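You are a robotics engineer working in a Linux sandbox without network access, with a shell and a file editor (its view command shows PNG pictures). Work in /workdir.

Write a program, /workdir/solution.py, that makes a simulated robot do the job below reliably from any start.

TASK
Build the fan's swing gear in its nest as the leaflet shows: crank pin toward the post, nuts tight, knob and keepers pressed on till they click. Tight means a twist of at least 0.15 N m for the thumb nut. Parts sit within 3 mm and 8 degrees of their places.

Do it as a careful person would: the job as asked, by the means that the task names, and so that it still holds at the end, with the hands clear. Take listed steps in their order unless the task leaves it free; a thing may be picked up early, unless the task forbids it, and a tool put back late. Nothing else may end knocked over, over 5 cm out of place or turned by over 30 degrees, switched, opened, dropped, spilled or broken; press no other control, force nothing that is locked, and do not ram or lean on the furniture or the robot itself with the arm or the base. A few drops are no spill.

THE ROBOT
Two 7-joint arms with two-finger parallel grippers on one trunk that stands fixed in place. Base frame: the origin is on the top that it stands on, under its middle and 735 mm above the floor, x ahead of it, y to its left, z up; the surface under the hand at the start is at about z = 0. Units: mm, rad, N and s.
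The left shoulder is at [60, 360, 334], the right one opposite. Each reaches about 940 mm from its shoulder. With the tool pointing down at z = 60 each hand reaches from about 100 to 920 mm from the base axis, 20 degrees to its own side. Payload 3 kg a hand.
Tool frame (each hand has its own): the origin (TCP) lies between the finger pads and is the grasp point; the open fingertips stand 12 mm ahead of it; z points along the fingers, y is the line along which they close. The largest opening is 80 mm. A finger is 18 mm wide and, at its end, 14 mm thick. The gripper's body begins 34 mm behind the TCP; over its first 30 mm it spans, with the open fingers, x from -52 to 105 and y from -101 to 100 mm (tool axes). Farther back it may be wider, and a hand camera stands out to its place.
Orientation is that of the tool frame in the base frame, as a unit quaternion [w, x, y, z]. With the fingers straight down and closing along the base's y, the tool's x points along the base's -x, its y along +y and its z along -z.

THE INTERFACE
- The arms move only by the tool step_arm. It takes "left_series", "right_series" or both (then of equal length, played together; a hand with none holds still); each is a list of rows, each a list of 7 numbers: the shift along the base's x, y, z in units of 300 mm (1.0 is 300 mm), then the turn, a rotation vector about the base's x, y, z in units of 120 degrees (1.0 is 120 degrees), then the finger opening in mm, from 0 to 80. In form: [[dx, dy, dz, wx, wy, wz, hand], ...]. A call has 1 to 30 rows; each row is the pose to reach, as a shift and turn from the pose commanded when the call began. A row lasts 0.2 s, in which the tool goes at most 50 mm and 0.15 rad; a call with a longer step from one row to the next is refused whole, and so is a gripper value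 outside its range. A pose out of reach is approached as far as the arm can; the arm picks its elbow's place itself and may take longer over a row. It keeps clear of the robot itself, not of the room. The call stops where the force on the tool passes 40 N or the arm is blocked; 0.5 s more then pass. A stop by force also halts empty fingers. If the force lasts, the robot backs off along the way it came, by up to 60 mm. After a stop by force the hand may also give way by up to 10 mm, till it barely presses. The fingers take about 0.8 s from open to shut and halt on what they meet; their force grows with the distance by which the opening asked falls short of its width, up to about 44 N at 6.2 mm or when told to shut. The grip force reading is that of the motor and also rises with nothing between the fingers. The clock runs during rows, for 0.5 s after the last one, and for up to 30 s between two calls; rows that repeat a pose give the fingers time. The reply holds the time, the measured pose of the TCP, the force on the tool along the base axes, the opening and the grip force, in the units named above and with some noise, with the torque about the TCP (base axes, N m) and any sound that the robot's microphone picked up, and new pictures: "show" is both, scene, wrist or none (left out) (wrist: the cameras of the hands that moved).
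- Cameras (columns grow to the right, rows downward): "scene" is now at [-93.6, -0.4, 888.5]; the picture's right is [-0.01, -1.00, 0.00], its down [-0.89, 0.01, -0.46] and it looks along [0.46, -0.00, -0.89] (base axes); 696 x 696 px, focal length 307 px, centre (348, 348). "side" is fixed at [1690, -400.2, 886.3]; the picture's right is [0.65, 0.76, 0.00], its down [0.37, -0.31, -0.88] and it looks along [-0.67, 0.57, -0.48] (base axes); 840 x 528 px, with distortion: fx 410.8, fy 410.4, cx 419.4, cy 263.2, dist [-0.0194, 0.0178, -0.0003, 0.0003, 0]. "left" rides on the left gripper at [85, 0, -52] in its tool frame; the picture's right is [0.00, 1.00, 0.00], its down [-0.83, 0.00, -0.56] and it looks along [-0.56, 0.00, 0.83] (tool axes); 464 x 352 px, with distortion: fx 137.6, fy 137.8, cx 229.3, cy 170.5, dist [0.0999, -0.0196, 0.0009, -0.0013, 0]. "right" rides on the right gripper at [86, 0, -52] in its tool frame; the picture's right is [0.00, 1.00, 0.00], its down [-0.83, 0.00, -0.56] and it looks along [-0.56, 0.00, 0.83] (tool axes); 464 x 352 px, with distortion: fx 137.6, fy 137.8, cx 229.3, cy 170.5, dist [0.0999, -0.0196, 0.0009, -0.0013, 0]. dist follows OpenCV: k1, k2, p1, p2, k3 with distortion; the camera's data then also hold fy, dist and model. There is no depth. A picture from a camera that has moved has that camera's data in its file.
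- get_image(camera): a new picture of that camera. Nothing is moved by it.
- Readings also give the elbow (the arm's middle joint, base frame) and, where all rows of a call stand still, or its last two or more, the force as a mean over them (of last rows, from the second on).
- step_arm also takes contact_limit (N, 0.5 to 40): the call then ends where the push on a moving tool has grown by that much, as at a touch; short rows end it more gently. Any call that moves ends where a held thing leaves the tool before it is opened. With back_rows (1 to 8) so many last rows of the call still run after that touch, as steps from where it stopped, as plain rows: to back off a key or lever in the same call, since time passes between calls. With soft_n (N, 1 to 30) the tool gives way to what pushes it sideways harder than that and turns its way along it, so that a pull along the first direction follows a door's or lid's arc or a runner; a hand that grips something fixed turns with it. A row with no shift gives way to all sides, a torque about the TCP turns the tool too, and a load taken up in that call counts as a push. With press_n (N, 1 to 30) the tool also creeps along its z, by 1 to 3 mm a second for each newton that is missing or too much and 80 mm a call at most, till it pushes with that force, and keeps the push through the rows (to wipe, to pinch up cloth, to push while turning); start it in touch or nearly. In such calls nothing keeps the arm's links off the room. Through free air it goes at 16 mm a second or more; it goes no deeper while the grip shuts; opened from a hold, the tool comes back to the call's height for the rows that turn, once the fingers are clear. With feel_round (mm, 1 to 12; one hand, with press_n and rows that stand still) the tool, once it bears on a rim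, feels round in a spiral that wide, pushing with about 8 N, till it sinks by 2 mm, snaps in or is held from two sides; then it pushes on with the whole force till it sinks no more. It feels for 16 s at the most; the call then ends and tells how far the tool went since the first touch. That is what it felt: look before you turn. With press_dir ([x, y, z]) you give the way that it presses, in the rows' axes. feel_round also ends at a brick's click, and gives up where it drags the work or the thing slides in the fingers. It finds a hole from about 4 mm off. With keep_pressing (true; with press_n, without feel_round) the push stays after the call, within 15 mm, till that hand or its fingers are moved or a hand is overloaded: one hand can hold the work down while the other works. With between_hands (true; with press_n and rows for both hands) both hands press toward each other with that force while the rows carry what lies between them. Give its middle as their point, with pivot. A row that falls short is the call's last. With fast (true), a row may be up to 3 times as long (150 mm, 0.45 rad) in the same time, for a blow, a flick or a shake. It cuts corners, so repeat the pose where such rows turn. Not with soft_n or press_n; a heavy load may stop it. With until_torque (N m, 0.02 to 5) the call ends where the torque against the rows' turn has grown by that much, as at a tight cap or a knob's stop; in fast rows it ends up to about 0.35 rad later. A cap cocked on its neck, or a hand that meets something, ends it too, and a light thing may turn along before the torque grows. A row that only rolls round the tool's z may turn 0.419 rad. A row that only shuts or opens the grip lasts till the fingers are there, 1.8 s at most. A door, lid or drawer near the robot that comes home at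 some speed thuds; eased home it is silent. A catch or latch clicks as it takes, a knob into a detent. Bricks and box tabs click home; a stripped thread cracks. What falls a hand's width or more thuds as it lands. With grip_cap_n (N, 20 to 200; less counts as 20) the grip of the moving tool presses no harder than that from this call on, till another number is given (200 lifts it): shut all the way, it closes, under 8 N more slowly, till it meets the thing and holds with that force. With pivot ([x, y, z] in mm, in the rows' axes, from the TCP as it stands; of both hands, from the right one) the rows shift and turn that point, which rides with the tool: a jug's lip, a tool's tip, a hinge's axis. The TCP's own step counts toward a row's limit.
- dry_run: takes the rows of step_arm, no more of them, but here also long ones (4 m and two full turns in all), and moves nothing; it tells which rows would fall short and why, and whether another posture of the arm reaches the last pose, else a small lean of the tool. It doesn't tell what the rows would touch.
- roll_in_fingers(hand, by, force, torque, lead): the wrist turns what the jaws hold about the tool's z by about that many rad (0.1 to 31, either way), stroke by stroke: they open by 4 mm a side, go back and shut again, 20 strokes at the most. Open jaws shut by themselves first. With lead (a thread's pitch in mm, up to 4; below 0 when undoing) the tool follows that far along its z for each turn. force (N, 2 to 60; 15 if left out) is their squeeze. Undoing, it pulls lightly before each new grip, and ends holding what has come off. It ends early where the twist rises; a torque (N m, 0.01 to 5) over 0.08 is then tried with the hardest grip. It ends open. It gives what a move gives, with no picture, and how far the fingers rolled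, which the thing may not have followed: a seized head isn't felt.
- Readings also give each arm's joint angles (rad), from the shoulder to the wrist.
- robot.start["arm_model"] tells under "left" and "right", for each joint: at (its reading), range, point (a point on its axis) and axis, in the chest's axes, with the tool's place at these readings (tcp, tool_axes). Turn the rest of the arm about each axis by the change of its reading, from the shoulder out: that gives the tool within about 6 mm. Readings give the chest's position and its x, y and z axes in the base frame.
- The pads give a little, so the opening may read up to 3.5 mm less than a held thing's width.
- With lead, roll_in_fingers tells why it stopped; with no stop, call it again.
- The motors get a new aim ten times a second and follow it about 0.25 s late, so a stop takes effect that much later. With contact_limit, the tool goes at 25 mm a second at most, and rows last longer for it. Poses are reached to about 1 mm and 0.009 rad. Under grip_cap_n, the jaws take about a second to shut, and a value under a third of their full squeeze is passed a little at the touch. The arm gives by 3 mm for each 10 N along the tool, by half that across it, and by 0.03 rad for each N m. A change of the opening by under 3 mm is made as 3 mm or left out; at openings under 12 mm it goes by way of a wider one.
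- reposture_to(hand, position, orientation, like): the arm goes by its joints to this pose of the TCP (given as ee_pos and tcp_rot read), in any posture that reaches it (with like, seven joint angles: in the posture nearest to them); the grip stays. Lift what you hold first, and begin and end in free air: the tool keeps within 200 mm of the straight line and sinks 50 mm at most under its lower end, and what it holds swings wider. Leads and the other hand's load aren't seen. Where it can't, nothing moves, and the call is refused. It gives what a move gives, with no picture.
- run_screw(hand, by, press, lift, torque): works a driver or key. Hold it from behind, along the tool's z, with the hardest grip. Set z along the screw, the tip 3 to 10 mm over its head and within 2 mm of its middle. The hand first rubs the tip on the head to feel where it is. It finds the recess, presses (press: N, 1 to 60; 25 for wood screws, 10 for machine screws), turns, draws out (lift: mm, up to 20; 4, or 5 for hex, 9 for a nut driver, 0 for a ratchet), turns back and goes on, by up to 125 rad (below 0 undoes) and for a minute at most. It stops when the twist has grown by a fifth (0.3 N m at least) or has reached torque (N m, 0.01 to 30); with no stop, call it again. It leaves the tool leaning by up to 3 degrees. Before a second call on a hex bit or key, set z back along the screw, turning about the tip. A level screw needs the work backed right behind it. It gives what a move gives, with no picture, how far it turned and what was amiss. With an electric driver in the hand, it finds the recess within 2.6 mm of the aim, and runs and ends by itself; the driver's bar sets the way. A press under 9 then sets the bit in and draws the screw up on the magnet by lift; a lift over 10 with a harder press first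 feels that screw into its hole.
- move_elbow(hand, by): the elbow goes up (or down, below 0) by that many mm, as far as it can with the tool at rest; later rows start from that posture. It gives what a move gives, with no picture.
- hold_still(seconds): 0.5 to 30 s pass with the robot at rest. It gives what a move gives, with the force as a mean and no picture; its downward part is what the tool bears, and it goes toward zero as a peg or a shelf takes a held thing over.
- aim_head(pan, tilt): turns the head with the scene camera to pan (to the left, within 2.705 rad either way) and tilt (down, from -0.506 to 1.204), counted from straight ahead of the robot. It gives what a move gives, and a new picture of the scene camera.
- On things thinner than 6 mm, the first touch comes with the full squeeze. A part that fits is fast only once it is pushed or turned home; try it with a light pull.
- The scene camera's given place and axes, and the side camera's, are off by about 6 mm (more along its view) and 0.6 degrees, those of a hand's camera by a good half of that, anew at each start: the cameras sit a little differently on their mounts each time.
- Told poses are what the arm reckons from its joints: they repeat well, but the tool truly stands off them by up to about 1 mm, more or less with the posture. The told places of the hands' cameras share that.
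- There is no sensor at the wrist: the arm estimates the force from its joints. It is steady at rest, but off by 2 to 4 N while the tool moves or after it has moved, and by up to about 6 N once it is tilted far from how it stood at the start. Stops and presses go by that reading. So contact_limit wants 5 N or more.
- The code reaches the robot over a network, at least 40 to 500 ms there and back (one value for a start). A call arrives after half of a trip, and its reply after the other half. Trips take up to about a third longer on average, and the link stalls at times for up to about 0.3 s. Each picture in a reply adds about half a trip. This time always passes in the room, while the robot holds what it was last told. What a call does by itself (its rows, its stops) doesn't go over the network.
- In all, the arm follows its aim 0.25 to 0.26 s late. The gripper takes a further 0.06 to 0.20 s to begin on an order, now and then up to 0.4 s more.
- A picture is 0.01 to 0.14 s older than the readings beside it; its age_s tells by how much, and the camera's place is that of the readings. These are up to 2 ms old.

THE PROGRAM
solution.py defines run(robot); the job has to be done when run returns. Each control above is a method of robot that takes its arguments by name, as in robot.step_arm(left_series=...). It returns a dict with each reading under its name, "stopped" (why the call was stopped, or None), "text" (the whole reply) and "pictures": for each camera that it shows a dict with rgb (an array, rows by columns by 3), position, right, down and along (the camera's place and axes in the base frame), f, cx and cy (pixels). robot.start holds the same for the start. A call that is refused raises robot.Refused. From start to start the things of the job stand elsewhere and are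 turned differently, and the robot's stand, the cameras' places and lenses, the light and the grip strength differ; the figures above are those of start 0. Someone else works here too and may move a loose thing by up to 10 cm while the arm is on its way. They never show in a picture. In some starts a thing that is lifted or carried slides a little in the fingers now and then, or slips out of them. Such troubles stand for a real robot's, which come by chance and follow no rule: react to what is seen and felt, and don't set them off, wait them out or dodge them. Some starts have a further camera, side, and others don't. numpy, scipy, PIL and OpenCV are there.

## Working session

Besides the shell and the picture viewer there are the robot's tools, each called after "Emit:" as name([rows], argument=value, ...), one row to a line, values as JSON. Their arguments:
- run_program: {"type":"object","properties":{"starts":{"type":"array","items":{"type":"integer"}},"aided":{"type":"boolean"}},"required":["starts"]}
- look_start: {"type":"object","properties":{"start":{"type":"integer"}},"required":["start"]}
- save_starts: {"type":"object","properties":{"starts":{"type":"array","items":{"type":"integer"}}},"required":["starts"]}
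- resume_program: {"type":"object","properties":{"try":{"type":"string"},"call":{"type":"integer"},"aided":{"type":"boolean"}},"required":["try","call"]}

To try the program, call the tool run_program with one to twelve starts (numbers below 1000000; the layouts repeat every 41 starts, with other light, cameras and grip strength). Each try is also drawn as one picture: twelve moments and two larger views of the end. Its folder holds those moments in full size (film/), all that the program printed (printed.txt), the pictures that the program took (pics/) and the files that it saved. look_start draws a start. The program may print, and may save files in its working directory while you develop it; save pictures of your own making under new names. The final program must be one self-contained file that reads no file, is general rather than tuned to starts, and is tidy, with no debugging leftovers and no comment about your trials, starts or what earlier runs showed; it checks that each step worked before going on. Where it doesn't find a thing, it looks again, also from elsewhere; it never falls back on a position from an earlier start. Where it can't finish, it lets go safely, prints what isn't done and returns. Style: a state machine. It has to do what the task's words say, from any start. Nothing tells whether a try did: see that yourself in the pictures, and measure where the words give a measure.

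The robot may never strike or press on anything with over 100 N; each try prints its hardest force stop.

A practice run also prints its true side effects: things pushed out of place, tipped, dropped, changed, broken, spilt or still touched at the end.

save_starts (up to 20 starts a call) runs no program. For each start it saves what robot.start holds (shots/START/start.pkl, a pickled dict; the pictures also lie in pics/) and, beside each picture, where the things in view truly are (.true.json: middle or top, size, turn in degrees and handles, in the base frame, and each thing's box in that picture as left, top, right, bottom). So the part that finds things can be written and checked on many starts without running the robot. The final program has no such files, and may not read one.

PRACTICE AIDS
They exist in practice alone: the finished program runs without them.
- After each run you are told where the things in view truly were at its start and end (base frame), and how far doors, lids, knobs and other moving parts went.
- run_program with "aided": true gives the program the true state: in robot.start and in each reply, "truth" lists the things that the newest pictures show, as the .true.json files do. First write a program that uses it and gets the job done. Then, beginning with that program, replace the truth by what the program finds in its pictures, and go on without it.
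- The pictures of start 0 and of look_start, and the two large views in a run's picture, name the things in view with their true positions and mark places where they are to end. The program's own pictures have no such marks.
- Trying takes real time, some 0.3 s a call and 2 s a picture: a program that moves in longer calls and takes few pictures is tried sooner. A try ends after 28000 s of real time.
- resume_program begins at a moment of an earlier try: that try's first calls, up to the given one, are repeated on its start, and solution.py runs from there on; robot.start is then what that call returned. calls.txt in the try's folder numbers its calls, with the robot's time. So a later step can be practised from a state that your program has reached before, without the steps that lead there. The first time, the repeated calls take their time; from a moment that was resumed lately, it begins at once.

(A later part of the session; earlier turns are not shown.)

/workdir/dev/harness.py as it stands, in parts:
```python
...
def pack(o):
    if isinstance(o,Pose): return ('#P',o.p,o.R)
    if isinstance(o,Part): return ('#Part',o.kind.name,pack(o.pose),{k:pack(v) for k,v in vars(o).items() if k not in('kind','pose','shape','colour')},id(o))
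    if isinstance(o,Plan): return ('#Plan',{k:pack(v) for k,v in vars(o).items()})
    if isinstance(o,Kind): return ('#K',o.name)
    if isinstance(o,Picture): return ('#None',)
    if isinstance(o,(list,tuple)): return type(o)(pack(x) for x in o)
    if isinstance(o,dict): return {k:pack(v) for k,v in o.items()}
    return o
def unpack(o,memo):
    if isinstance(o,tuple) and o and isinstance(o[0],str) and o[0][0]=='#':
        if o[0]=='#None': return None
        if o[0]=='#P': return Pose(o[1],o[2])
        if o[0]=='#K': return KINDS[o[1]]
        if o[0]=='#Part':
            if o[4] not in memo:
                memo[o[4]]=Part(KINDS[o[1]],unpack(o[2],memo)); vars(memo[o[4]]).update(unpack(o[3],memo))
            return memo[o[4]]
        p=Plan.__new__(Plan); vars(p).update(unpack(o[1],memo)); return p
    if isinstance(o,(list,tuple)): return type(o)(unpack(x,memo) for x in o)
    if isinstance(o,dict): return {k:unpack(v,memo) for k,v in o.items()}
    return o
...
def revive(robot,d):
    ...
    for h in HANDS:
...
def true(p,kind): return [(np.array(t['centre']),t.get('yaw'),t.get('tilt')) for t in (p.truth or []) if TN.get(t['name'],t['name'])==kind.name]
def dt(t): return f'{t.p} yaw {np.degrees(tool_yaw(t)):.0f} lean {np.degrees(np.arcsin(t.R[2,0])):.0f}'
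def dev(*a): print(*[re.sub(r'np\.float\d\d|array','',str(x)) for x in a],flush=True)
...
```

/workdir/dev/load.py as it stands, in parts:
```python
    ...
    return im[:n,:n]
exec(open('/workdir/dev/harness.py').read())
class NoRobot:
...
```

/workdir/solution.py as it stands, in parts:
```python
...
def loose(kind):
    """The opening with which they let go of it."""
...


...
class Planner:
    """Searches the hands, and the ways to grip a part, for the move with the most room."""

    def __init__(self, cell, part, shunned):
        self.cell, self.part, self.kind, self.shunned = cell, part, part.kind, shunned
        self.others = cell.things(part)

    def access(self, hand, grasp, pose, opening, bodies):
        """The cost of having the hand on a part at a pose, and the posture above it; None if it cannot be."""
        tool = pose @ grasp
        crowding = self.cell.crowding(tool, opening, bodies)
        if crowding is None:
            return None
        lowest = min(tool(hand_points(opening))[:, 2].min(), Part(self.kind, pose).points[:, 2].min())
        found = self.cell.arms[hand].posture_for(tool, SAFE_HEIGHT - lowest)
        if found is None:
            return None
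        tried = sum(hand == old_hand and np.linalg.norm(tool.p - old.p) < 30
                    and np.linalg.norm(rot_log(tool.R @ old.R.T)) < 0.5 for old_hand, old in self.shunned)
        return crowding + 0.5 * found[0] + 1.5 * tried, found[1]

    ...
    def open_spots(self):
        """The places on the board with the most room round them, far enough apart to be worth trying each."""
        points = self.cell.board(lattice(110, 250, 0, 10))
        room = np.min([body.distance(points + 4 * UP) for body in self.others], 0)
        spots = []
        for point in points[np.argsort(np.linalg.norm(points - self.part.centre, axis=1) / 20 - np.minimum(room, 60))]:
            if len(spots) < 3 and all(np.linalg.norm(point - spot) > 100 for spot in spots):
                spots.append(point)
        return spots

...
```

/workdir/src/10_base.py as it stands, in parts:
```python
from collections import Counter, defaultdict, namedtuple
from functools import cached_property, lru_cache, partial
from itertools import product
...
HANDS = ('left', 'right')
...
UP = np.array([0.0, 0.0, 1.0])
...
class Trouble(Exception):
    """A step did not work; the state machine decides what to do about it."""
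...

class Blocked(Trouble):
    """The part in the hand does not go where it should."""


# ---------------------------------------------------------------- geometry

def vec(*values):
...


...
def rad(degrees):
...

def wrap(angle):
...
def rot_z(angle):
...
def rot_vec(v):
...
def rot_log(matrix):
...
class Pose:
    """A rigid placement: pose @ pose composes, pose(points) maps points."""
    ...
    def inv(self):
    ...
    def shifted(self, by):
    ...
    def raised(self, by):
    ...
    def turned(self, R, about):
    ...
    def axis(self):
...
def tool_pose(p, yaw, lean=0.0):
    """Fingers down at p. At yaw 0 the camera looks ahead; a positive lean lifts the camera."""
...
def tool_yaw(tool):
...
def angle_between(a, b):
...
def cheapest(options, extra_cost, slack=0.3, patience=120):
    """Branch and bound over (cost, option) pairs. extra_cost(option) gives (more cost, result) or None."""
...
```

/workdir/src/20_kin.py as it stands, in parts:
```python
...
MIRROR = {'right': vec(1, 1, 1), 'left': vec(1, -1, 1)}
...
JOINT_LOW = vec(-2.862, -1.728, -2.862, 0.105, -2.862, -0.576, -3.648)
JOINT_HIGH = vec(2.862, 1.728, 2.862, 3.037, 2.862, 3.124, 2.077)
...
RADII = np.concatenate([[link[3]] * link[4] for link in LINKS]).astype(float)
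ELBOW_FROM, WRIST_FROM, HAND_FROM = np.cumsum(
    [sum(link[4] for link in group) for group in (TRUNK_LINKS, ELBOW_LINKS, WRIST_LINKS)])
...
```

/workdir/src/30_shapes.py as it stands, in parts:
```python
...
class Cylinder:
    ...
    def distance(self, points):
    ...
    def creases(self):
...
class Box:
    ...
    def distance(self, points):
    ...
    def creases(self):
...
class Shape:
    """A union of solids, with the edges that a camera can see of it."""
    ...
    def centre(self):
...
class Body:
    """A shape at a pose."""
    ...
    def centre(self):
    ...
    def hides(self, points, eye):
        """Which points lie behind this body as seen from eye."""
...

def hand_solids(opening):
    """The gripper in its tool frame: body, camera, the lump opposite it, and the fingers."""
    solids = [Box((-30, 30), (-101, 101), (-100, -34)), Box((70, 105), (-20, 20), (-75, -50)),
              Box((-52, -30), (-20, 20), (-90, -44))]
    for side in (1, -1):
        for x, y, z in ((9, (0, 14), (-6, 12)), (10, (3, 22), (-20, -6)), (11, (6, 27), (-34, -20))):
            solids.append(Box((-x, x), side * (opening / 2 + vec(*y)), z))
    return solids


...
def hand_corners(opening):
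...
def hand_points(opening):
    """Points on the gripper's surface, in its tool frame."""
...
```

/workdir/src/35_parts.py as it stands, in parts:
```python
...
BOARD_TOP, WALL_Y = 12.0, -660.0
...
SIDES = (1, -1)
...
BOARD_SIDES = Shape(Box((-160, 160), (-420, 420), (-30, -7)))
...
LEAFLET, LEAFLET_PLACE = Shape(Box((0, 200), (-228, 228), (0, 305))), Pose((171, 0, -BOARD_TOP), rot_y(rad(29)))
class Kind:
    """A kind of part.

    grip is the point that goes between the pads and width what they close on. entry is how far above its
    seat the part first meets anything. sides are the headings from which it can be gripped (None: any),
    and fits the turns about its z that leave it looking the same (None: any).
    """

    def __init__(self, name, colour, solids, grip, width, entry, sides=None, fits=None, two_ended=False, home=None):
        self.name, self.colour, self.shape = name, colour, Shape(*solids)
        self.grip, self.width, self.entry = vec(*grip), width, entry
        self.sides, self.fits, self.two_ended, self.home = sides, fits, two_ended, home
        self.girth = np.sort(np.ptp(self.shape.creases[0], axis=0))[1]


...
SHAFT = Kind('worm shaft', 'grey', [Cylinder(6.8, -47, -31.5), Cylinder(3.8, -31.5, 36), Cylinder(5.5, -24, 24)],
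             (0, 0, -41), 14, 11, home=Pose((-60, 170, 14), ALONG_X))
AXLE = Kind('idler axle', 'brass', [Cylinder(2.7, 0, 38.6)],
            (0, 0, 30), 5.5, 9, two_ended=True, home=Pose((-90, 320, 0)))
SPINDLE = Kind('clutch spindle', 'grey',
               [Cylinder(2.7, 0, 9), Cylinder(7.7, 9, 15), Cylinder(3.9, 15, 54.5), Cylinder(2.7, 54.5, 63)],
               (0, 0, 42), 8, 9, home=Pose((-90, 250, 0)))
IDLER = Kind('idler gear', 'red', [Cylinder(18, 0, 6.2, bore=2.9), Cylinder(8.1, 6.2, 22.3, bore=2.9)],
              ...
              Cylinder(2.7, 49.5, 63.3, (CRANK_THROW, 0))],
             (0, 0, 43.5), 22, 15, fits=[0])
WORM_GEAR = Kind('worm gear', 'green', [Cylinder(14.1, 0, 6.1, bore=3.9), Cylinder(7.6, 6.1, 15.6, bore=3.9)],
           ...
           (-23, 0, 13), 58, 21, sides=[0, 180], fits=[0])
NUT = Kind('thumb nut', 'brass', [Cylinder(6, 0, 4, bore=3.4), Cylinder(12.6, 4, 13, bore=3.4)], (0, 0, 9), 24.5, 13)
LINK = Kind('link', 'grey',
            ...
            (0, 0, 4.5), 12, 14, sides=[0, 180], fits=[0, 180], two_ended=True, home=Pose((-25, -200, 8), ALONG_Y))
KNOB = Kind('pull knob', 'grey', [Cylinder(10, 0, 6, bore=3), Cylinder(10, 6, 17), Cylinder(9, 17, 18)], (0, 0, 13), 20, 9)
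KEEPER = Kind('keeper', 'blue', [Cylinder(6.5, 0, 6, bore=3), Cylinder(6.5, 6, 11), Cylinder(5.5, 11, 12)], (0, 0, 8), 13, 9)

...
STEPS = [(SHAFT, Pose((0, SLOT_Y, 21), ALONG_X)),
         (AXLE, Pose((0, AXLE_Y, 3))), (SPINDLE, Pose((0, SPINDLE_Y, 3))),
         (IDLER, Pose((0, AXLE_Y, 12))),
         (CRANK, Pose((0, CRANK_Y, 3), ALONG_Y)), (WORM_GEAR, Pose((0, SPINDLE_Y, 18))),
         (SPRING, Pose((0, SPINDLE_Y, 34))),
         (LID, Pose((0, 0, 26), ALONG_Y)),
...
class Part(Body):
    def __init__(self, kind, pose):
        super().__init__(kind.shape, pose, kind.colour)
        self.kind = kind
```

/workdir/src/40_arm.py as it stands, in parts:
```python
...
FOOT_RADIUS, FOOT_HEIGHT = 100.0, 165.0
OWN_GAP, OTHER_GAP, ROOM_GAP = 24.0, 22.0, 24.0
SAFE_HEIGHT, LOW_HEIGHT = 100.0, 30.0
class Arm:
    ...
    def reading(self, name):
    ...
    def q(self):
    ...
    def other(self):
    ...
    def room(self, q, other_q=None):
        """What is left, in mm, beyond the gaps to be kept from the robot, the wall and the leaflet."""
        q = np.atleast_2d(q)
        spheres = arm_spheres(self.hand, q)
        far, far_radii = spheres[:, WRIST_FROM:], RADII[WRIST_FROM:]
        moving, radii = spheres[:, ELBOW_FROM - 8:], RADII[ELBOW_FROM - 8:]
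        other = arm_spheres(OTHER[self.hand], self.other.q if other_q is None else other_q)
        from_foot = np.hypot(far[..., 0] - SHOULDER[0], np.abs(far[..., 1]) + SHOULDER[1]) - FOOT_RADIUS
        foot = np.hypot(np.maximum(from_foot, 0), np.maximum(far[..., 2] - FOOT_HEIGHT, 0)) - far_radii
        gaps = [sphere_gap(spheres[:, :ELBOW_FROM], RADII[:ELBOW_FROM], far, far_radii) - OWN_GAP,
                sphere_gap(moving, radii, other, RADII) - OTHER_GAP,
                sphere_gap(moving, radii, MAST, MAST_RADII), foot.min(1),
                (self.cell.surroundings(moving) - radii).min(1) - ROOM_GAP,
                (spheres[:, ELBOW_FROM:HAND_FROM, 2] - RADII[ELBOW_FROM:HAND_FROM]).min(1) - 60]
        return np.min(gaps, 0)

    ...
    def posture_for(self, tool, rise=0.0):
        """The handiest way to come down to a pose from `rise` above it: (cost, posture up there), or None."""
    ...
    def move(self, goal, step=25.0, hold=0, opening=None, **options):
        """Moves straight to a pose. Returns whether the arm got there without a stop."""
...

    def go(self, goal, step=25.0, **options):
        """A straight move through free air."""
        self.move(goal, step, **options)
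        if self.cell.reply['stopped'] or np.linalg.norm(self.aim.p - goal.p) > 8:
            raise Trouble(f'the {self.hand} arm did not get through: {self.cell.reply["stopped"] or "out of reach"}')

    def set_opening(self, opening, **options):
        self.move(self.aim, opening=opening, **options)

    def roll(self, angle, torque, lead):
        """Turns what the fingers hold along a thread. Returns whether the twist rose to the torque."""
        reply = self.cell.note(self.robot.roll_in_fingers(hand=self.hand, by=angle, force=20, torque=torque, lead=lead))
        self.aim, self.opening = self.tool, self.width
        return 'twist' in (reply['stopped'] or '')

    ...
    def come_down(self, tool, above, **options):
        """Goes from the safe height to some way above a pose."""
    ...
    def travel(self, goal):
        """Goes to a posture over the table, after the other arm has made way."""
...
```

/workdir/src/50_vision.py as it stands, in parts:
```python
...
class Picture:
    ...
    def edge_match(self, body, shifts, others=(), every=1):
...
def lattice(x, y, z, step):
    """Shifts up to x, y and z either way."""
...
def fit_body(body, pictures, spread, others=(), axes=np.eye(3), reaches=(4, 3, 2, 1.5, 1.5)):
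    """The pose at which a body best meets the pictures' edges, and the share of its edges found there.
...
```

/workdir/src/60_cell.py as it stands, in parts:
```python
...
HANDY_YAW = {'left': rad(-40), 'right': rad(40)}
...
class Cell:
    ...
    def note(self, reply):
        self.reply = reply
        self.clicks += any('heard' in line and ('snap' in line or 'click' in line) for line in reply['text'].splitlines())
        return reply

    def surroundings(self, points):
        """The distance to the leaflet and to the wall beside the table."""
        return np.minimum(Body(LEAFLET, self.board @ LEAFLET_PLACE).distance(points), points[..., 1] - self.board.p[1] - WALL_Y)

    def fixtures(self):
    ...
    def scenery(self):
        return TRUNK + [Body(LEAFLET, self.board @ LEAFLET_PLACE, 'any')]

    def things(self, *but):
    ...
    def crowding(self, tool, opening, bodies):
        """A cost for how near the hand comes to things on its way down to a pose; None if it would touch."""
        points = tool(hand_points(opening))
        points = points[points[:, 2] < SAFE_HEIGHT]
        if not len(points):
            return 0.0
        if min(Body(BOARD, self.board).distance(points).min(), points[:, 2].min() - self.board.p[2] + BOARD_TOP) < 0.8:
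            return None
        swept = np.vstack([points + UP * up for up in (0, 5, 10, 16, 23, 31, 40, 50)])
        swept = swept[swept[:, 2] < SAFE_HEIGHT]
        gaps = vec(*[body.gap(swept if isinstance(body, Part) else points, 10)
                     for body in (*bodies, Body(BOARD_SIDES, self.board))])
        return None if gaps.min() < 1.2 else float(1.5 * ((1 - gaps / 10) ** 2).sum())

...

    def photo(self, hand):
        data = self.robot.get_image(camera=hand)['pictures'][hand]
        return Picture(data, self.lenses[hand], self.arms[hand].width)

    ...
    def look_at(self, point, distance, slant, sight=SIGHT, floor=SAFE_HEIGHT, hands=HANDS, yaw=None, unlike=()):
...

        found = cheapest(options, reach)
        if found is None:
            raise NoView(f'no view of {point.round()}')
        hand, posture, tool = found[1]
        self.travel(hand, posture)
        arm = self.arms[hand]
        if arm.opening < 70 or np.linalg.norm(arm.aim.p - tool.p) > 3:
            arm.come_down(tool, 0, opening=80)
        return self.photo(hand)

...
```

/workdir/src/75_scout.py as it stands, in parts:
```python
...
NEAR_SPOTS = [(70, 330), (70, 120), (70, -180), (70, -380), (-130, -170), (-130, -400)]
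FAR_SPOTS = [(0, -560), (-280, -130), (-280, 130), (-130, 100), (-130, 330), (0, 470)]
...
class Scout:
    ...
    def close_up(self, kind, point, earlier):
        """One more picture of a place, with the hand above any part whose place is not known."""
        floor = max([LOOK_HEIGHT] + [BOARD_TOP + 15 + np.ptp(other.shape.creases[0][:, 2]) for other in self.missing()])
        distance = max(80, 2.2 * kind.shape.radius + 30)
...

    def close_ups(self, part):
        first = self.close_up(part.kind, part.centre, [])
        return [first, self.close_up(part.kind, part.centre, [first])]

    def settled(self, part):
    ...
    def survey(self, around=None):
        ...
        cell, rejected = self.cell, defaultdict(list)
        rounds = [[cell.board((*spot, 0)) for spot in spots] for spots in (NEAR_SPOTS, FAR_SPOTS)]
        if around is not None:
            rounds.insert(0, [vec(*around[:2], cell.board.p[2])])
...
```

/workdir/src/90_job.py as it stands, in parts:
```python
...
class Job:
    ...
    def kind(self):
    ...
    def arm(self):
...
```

```bash
cd /workdir && cp -r src /tmp/src_021 && python3 - <<'E'
import re
def sub(f,a,b,n=1):
    s=open(f).read(); assert s.count(a)>=1,(f,a); assert n!=1 or s.count(a)==1,(f,a,s.count(a)); open(f,'w').write(s.replace(a,b))
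f='src/10_base.py'
sub(f,"from functools import","from contextlib import suppress\nfrom functools import")
sub(f,'''class Blocked(Trouble):
    """The part in the hand does not go where it should."""


''','')

f='src/35_parts.py'
sub(f,'''    seat the part first meets anything. sides are the headings from which it can be gripped (None: any),
    and fits the turns about its z that leave it looking the same (None: any).
    """

    def __init__(self, name, colour, solids, grip, width, entry, sides=None, fits=None, two_ended=False, home=None):
        self.name, self.colour, self.shape = name, colour, Shape(*solids)
        self.grip, self.width, self.entry = vec(*grip), width, entry
        self.sides, self.fits, self.two_ended, self.home = sides, fits, two_ended, home
        self.girth''','''    seat the part first meets anything, and proud how far above it rests till it is screwed or pressed on.
    sides are the headings from which it can be gripped (None: any), and fits the turns about its z that
    leave it looking the same (None: any). tilt is how its z leans when it rests on the bare board, and
    home is its pose in its holder.
    """

    def __init__(self, name, colour, solids, grip, width, entry, proud=0, sides=None, fits=None, two_ended=False,
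                 tilt=0, home=None):
        self.name, self.colour, self.shape = name, colour, Shape(*solids)
        self.grip, self.width, self.entry, self.proud = vec(*grip), width, entry, proud
        self.sides, self.fits, self.two_ended, self.tilt, self.home = sides, fits, two_ended, rad(tilt), home
        self.height = np.ptp(self.shape.creases[0][:, 2])
        self.girth''')
sub(f,"14, 11, home=","14, 11, tilt=90, home=")
sub(f,"5.5, 9, two_ended=True, home=","5.5, 9, two_ended=True, tilt=90, home=")
sub(f,"8, 9, home=","8, 9, tilt=90, home=")
sub(f,"22, 15, fits=[0])","22, 15, fits=[0], tilt=39)")
sub(f,"(0, 0, 9), 24.5, 13)","\n           (0, 0, 9), 24.5, 13, proud=6.5)")
sub(f,"(0, 0, 13), 20, 9)","\n            (0, 0, 13), 20, 9, proud=2.5)")
sub(f,"(0, 0, 8), 13, 9)","\n              (0, 0, 8), 13, 9, proud=2)")
s=open(f).read(); open(f,'w').write(re.sub(r' +\n','\n',s))

f='src/40_arm.py'
sub(f,"OWN_GAP, OTHER_GAP, ROOM_GAP = 24.0, 22.0, 24.0","OWN_GAP, OTHER_GAP = 24.0, 45.0\nROOM_GAPS = np.where(np.arange(len(RADII)) < HAND_FROM, 24.0, 12.0)")
sub(f,"(self.cell.surroundings(moving) - radii).min(1) - ROOM_GAP,","(self.cell.surroundings(moving) - radii - ROOM_GAPS[ELBOW_FROM - 8:]).min(1),")
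sub(f,'''    def set_opening(self, opening, **options):
        self.move(self.aim, opening=opening, **options)
''','''    def set_opening(self, opening):
        self.move(self.aim, opening=opening)

    def turn(self, angle, about, **options):
        """Turns the tool round an upright line, anticlockwise from above."""
        pieces = int(abs(angle) / 1.5) + 1
        for _ in range(pieces):
            self.move(self.aim.turned(rot_z(angle / pieces), about), hold=2, **options)

    def wind_back(self, stroke, about):
        """Turns the wrist back far enough for a clockwise stroke."""
        middle = (JOINT_LOW[6] + JOINT_HIGH[6]) / 2
        self.turn(max(stroke / 2 - (middle - self.q[6]) * MIRROR[self.hand][1], 0), about)

    def twist(self, about):
        """The twist against a slow clockwise turn. One reading is too noisy, so this is the mean of many."""
        readings = []
        for _ in range(10):
            self.turn(-0.04, about)
            readings.append(self.reading('moment')[2])
        return np.mean(readings)

    def press(self, force, **options):
        self.move(self.aim, hold=8, press_n=force, press_dir=[0, 0, -1], **options)
''')
sub(f,'''Returns whether the twist rose to the torque."""''','''Returns the angle, and whether the twist rose to the torque."""''')
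sub(f,"return 'twist' in (reply['stopped'] or '')","return reply.get('fingers rolled', 0), 'twist' in (reply['stopped'] or '')")

f='src/60_cell.py'
sub(f,'''any('heard' in line and ('snap' in line or 'click' in line) for line in reply['text'].splitlines())''',
 '''any(sound in str(reply.get('heard')) for sound in ('snap', 'click'))''')
sub(f,'''        return np.minimum(Body(LEAFLET, self.board @ LEAFLET_PLACE).distance(points), points[..., 1] - self.board.p[1] - WALL_Y)
''','''        return np.minimum(self.leaflet().distance(points), points[..., 1] - self.board.p[1] - WALL_Y)

    def leaflet(self):
        return Body(LEAFLET, self.board @ LEAFLET_PLACE, 'any')
''')
sub(f,"TRUNK + [Body(LEAFLET, self.board @ LEAFLET_PLACE, 'any')]","TRUNK + [self.leaflet()]")
sub(f,"for body in (*bodies, Body(BOARD_SIDES, self.board))])","for body in (*bodies, Body(BOARD_SIDES, self.board), self.leaflet())])")
sub(f,'''    def photo(self, hand):''','''    def hover(self, point, yaws, above, opening):
        """Brings the handiest hand, fingers down, to some way above a point. Returns its pose at the point."""
        def reach(option):
            found = self.arms[option[0]].posture_for(option[1], SAFE_HEIGHT + FINGERTIP - point[2])
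            return found and (found[0], (*option, found[1]))

        found = cheapest([(0.4 * (hand != self.active) + 0.15 * abs(wrap(yaw - HANDY_YAW[hand])), (hand, tool_pose(point, yaw)))
                          for hand, yaw in product(HANDS, yaws)], reach)
        if found is None:
            raise Trouble(f'no hand reaches {point.round()}')
        hand, tool, posture = found[1]
        self.travel(hand, posture)
        self.arms[hand].set_opening(opening)
        self.arms[hand].come_down(tool, above, contact_limit=12)
        return tool

    def photo(self, hand):''')
sub(f,'''            arm.come_down(tool, 0, opening=80)
''','''            arm.come_down(tool, 0, opening=80, slack=40)
''')
f='src/40_arm.py'
sub(f,"def go(self, goal, step=25.0, **options):","def go(self, goal, step=25.0, slack=8.0, **options):")
sub(f,"np.linalg.norm(self.aim.p - goal.p) > 8:","np.linalg.norm(self.aim.p - goal.p) > slack:")
sub('src/30_shapes.py','''def hand_solids(opening):''','''FINGERTIP = 12.0


def hand_solids(opening):''')
sub('src/30_shapes.py',"(9, (0, 14), (-6, 12))","(9, (0, 14), (-6, FINGERTIP))")
f='src/75_scout.py'
sub(f,"np.ptp(other.shape.creases[0][:, 2]) for other","other.height for other")
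sub(f,"for spots in (NEAR_SPOTS, FAR_SPOTS)]","for spots in (NEAR_SPOTS, FAR_SPOTS, NEAR_SPOTS)]")
sub(f,'''    def close_ups(self, part):
        first = self.close_up(part.kind, part.centre, [])
        return [first, self.close_up(part.kind, part.centre, [first])]
''','''    def near(self, part):
        """Where a part is, as close pictures show it within some mm of its place on the map, and how clearly."""
        pictures, others = [], self.cell.things(part)
        shifts, spread = lattice(3, 3, 8, 1) + 4 * UP, (1, 1, 1, 0.03, 0.03, 0.03 * (part.kind.fits is not None))
        for _ in range(3):
            pictures.append(self.close_up(part.kind, part.centre, pictures))
            if len(pictures) > 1:
                shift = shifts[sum(picture.edge_match(part, shifts, others, 2) for picture in pictures).argmax()]
                fits = [fit_body(Part(part.kind, pose), pictures, spread, others, reaches=(2.5, 2, 1.5, 1.5))
                        for pose in (part.pose, part.pose.shifted(shift))]
                pose, support = fits[int(fits[1][1] > fits[0][1] + 0.03)]
                found = Part(part.kind, pose)
                dev('  near seat', found.centre - part.centre, np.degrees(rot_log(pose.R @ part.pose.R.T)), round(support, 2), 'TRUE', [(t[0] - part.centre, t[1:]) for t in true(pictures[-1], part.kind)])  #DEV
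                if support > 0.3 and found.lies_at(part.pose):
                    break
        return found, support
''')
sub('src/35_parts.py','''        self.kind = kind
''','''        self.kind = kind

    def lies_at(self, pose):
        return np.linalg.norm(self.centre - pose(self.shape.centre)) < 3 and angle_between(self.pose.axis, pose.axis) < rad(8)
''')
E
cat > src/80_plan.py <<'E'


# ---------------------------------------------------------------- choosing a grip

HEADINGS = rad(np.arange(0, 360, 10))
LEANS = rad(np.arange(-180, 180, 7.5))
# How far ahead of the TCP the grip point lies, how far the grip is moved up the part, and what that costs.
DEPTHS = [(6.0, 0.0, 0.0), (3.0, 0.0, 0.3), (8.5, 0.0, 0.6), (7.0, 4.0, 1.2)]
FACE_DEPTHS = [(6.0, 1.5), (10.0, 2.0), (14.0, 3.0)]


class Grip:
    """The tool's pose in a part's frame. twin is the grip with which a round part goes down just the same."""

    def __init__(self, pose, width, cost, twin=None):
        self.pose, self.width, self.cost, self.twin = pose, width, cost, twin or self
        self.wide, self.loose = round(min(width + 11, 80)), round(max(width + 6, 14))


# A part is picked with a hand and a grip, and goes to its seat or down on the board for a new grip.
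Plan = namedtuple('Plan', 'part hand grip pick_posture goal place_posture to_seat')


@lru_cache(None)
def grips_on(kind):
    """The grips across a part and, if it is round and short, those on its two faces."""
    plain = []
    for lean, (ahead, up, cost) in product(LEANS, DEPTHS):
        tool = tool_pose(kind.grip + up * np.sign(np.cos(lean)) * UP, 0, lean)
        plain.append(Grip(tool.shifted(-ahead * tool.axis), kind.width, cost))
    if kind.fits is None and kind.height < 30:
        for side, (ahead, cost) in product(SIDES, FACE_DEPTHS):
            tool = Pose(kind.shape.centre, rot_vec(vec(side * np.pi / 2, 0, 0)))
            plain.append(Grip(tool.shifted(-ahead * tool.axis), kind.height, cost))
    return [Grip(grip.pose.turned(rot_z(heading), kind.grip), grip.width, grip.cost, grip if kind.fits is None else None)
            for grip, heading in product(plain, HEADINGS if kind.sides is None else rad(kind.sides))]


def attitude(hand, tool):
    """A first guess at how awkward a tool pose is; infinite for one that is out of the question."""
    slant, roll = angle_between(tool.axis, -UP), abs(tool.R[2, 1])
    if slant > rad(66) or roll > 0.5:
        return np.inf
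    return 2.2 * slant + 3 * roll + 0.15 * abs(wrap(tool_yaw(tool) - HANDY_YAW[hand]))


class Planner:
    """Searches the hands, and the ways to grip a part, for the move with the most room."""

    def __init__(self, cell, part, shunned):
        self.cell, self.part, self.kind, self.shunned = cell, part, part.kind, shunned
        self.others = cell.things(part)
        self.picking = lru_cache(None)(self.picking)

    def access(self, hand, grip, pose, opening, bodies):
        """The cost of having the hand on a part at a pose, and the posture above it; None if it cannot be."""
        tool = pose @ grip.pose
        crowding = self.cell.crowding(tool, opening, bodies)
        if crowding is None:
            return None
        lowest = min(tool(hand_points(opening))[:, 2].min(), Part(self.kind, pose).points[:, 2].min())
        found = self.cell.arms[hand].posture_for(tool, SAFE_HEIGHT - lowest)
        if found is None:
            return None
        tried = sum(hand == old_hand and np.linalg.norm(tool.p - old.p) < 30
                    and np.linalg.norm(rot_log(tool.R @ old.R.T)) < 0.5 for old_hand, old in self.shunned)
        return crowding + 0.5 * found[0] + 1.5 * tried, found[1]

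    def picking(self, hand, grip):
        part = self.part
        found = self.access(hand, grip, part.pose, grip.wide, self.others + [part])
        if found:
            eye = (part.pose @ grip.pose).raised(20)(self.cell.lenses[hand].on_tool.p)
            return found[0] + 1.5 * any(body.hides(part.centre[None], eye)[0] for body in self.others), found[1]

    def placing(self, hand, grip, goals):
        """The best of some (cost, pose of the part): its cost, the pose and the posture above it; or None."""
        def reach(pose):
            found = self.access(hand, grip, pose, grip.loose, self.others)
            return found and (found[0], (pose, found[1]))
        return cheapest([(cost + attitude(hand, pose @ grip.pose), pose) for cost, pose in goals], reach)

    def search(self, goals, to_seat):
        """The best plan with its cost, or None. goals(grip) lists (cost, pose of the part)."""
        goals = lru_cache(None)(goals)

        @lru_cache(None)
        def least(hand, grip):
            return min((cost + attitude(hand, pose @ grip.pose) for cost, pose in goals(grip)), default=np.inf)

        @lru_cache(None)
        def placing(hand, grip):
            return self.placing(hand, grip, goals(grip))

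        def complete(option):
            hand, grip = option
            start = self.picking(hand, grip)
            end = start and placing(hand, grip.twin)
            if end:
                goal = end[1][0] @ grip.twin.pose @ grip.pose.inv()
                return start[0] + end[0] - least(hand, grip.twin), Plan(self.part, hand, grip, start[1], goal, end[1][1], to_seat)

        options = []
        for hand, grip in product(HANDS, grips_on(self.kind)):
            cost = attitude(hand, self.part.pose @ grip.pose) + grip.cost + 0.1 * (hand != self.cell.active)
            if cost < np.inf:
                options.append((cost + least(hand, grip.twin), (hand, grip)))
        return cheapest(options, complete)

    def to_seat(self, seat):
        """A plan to fit the part. A nut has to be gripped along its axis, to be rolled."""
        turns = HEADINGS if self.kind.fits is None else rad(self.kind.fits)
        goals = [(0.0, seat @ Pose(R=rot_z(turn))) for turn in turns]
        return self.search(lambda grip: [] if self.kind is NUT and grip.pose.axis[2] > -0.999 else goals, True)

    def goals_at(self, spot, grip):
        """The ways to put the part down at a spot, the cheaper the nearer they are to how it should rest."""
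        goals = []
        for lean in rad(np.arange(-37.5, 61, 7.5)):
            tool = tool_pose((0, 0, 0), 0, lean)
            part = Part(self.kind, tool @ grip.pose.inv())
            bottom = part.points[:, 2].min()
            drop = max(bottom - tool(hand_corners(grip.loose))[:, 2].min() + 1.2, 0)
            pose = part.pose.shifted(spot - part.centre * (1, 1, 0) + UP * (drop - bottom))
            tilt = np.arccos(np.clip(abs(pose.axis[2]) if self.kind.two_ended else pose.axis[2], -1, 1))
            if drop < 4:
                cost = 7 * abs(tilt - self.kind.tilt) + 0.5 * drop
                goals += [(cost, pose.turned(rot_z(turn), spot)) for turn in HEADINGS[::3]]
        return goals

    def open_spots(self):
        """The places on the board with the most room round them, far enough apart to be worth trying each."""
        points = self.cell.board(lattice(110, 250, 0, 10))
        room = np.min([body.distance(points + 4 * UP) for body in self.others], 0)
        spots = []
        for point in points[np.argsort(np.linalg.norm(points - self.part.centre, axis=1) / 20 - np.minimum(room, 60))]:
            if len(spots) < 3 and all(np.linalg.norm(point - spot) > 100 for spot in spots):
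                spots.append(point)
        return spots

    def to_open_board(self):
        return next(filter(None, (self.search(partial(self.goals_at, spot), False) for spot in self.open_spots())), None)

    def put_aside(self, plan):
        """A plan under way, changed so that the part goes down on the board."""
        for spot in self.open_spots():
            found = self.placing(plan.hand, plan.grip, self.goals_at(spot, plan.grip))
            if found:
                return plan._replace(goal=found[1][0], place_posture=found[1][1], to_seat=False)
        raise Trouble(f'no room to put the {self.kind.name} down')
E
python3 - <<'E'
def sub(f,a,b):
    s=open(f).read(); assert s.count(a)==1,(f,a); open(f,'w').write(s.replace(a,b))
f='/workdir/dev/harness.py'
sub(f,"    if isinstance(o,Plan): return ('#Plan',{k:pack(v) for k,v in vars(o).items()})","    if isinstance(o,Plan): return ('#Plan',{k:pack(v) for k,v in o._asdict().items()})\n    if isinstance(o,Grip): return ('#G',pack(o.pose),o.width)")
sub(f,"        p=Plan.__new__(Plan); vars(p).update(unpack(o[1],memo)); return p","""        if o[0]=='#G': return Grip(unpack(o[1],memo),o[2],0)
        d=unpack(o[1],memo)
        if 'grasp' in d: d['grip']=Grip(d.pop('grasp'),d['part'].kind.width,0)
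        return Plan(**d)""")
E
cat > /tmp/p.py <<'E'
exec(open('/workdir/dev/load.py').read())
for (s,xy),snap in pickle.load(open('/tmp/nuts.pkl','rb')).items():
    j=revive(NoRobot,snap); c=j.cell; part=c.loose[-1]
    for i in range(4):
        t=time.time(); pl=Planner(c,part,[]); f=pl.to_seat(c.board@STEPS[8][1]) or pl.to_open_board()
        print(s,i,part.centre,part.pose.axis,'%.1fs'%(time.time()-t),f and ('%.2f'%f[0],f[1].to_seat,f[1].hand,f[1].grip.width,dt(part.pose@f[1].grip.pose),dt(f[1].goal@f[1].grip.pose),f[1].goal.axis))
        if not f or f[1].to_seat: break
        part.pose=f[1].goal
E
python3 /tmp/p.py
```

```text
1 0 [ 201.59 -479.31    9.17] [-0.01 -0.51  0.86] 1.8s ('4.43', False, 'right', 24.5, '[ 201.48 -484.27   16.05] yaw -90 lean 38', '[ 411.19 -289.43   26.54] yaw 30 lean 7', array([-0., -0.,  1.]))
1 1 [ 410.51 -289.82   18.09] [-0. -0.  1.] 0.2s ('0.31', True, 'right', 24.5, '[ 410.51 -289.82   26.59] yaw 40 lean 0', '[401.06 -49.83  74.59] yaw 40 lean 0', array([0., 0., 1.]))
3 0 [ 192.03 -261.14   12.51] [-0.83  0.01  0.55] 2.4s ('10.43', False, 'right', 24.5, '[ 189.25 -259.49   22.21] yaw -173 lean 3', '[ 251.39 -197.4    30.2 ] yaw -120 lean -30', array([-0.19, -0.33,  0.92]))
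3 1 [ 249.74 -200.25   20.53] [-0.19 -0.33  0.92] 0.4s ('2.91', True, 'left', 24.5, '[ 248.12 -203.06   28.39] yaw 60 lean -23', '[401.27  49.44  75.23] yaw -40 lean 0', array([0., 0., 1.]))
9 0 [ 140.69 -106.08    9.87] [-0.52  0.05  0.85] 1.5s ('4.24', False, 'left', 24.5, '[ 139.16 -105.66   20.49] yaw 178 lean 2', '[218.65 -53.73  28.42] yaw 60 lean -30', array([ 0., -0.,  1.]))
9 1 [220.77 -50.05  18.56] [ 0. -0.  1.] 0.2s ('0.38', True, 'left', 24.5, '[220.77 -50.05  27.06] yaw -50 lean 0', '[351.62  50.15  75.06] yaw -40 lean 0', array([0., 0., 1.]))
9 0 [ 232.2  -382.75   13.41] [ 0.05 -1.   -0.06] 3.1s ('18.31', False, 'left', np.float64(13.0), '[ 235.27 -383.47   27.05] yaw -177 lean -12', '[ 221.   -200.05   38.66] yaw -30 lean -0', array([ 0.5 ,  0.87, -0.  ]))
9 1 [ 221.   -200.05   24.66] [ 0.5   0.87 -0.  ] 2.8s ('6.56', False, 'left', 24.5, '[ 224.37 -194.2    32.02] yaw -120 lean -30', '[ 225.64 -202.73   28.32] yaw -30 lean 45', array([-0.22,  0.13,  0.97]))
9 2 [ 221.   -200.05   19.89] [-0.22  0.13  0.97] 0.2s ('1.61', True, 'left', 24.5, '[ 219.09 -198.95   28.1 ] yaw -30 lean -15', '[351.62  50.15  75.06] yaw -40 lean 0', array([0., 0., 1.]))
15 0 [ 179.5  -288.47   12.91] [-0.99  0.   -0.13] 3.6s ('19.52', False, 'left', 24.5, '[ 185.93 -288.49   18.07] yaw -0 lean 45', '[ 253.15 -334.56   29.95] yaw 60 lean 45', array([-0.5 , -0.86, -0.13]))
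15 1 [ 249.93 -340.14   24.8 ] [-0.5  -0.86 -0.13] 1.9s ('11.87', False, 'right', 24.5, '[ 249.42 -343.97   32.77] yaw 61 lean -7', '[ 253.6  -342.26   29.92] yaw -30 lean 45', array([-0.61,  0.35,  0.71]))
15 2 [ 249.93 -340.14   22.14] [-0.61  0.35  0.71] 4.0s ('5.49', False, 'left', 24.5, '[ 248.   -338.29   29.82] yaw 157 lean 7', '[ 251.36 -339.31   27.25] yaw -150 lean -22', array([-0.22, -0.13,  0.97]))
15 3 [ 249.93 -340.14   19.29] [-0.22 -0.13  0.97] 2.3s ('3.22', False, 'left', 24.5, '[ 249.37 -340.46   27.71] yaw -150 lean 0', '[ 251.27 -339.36   26.58] yaw -150 lean -15', array([ 0., -0.,  1.]))
```

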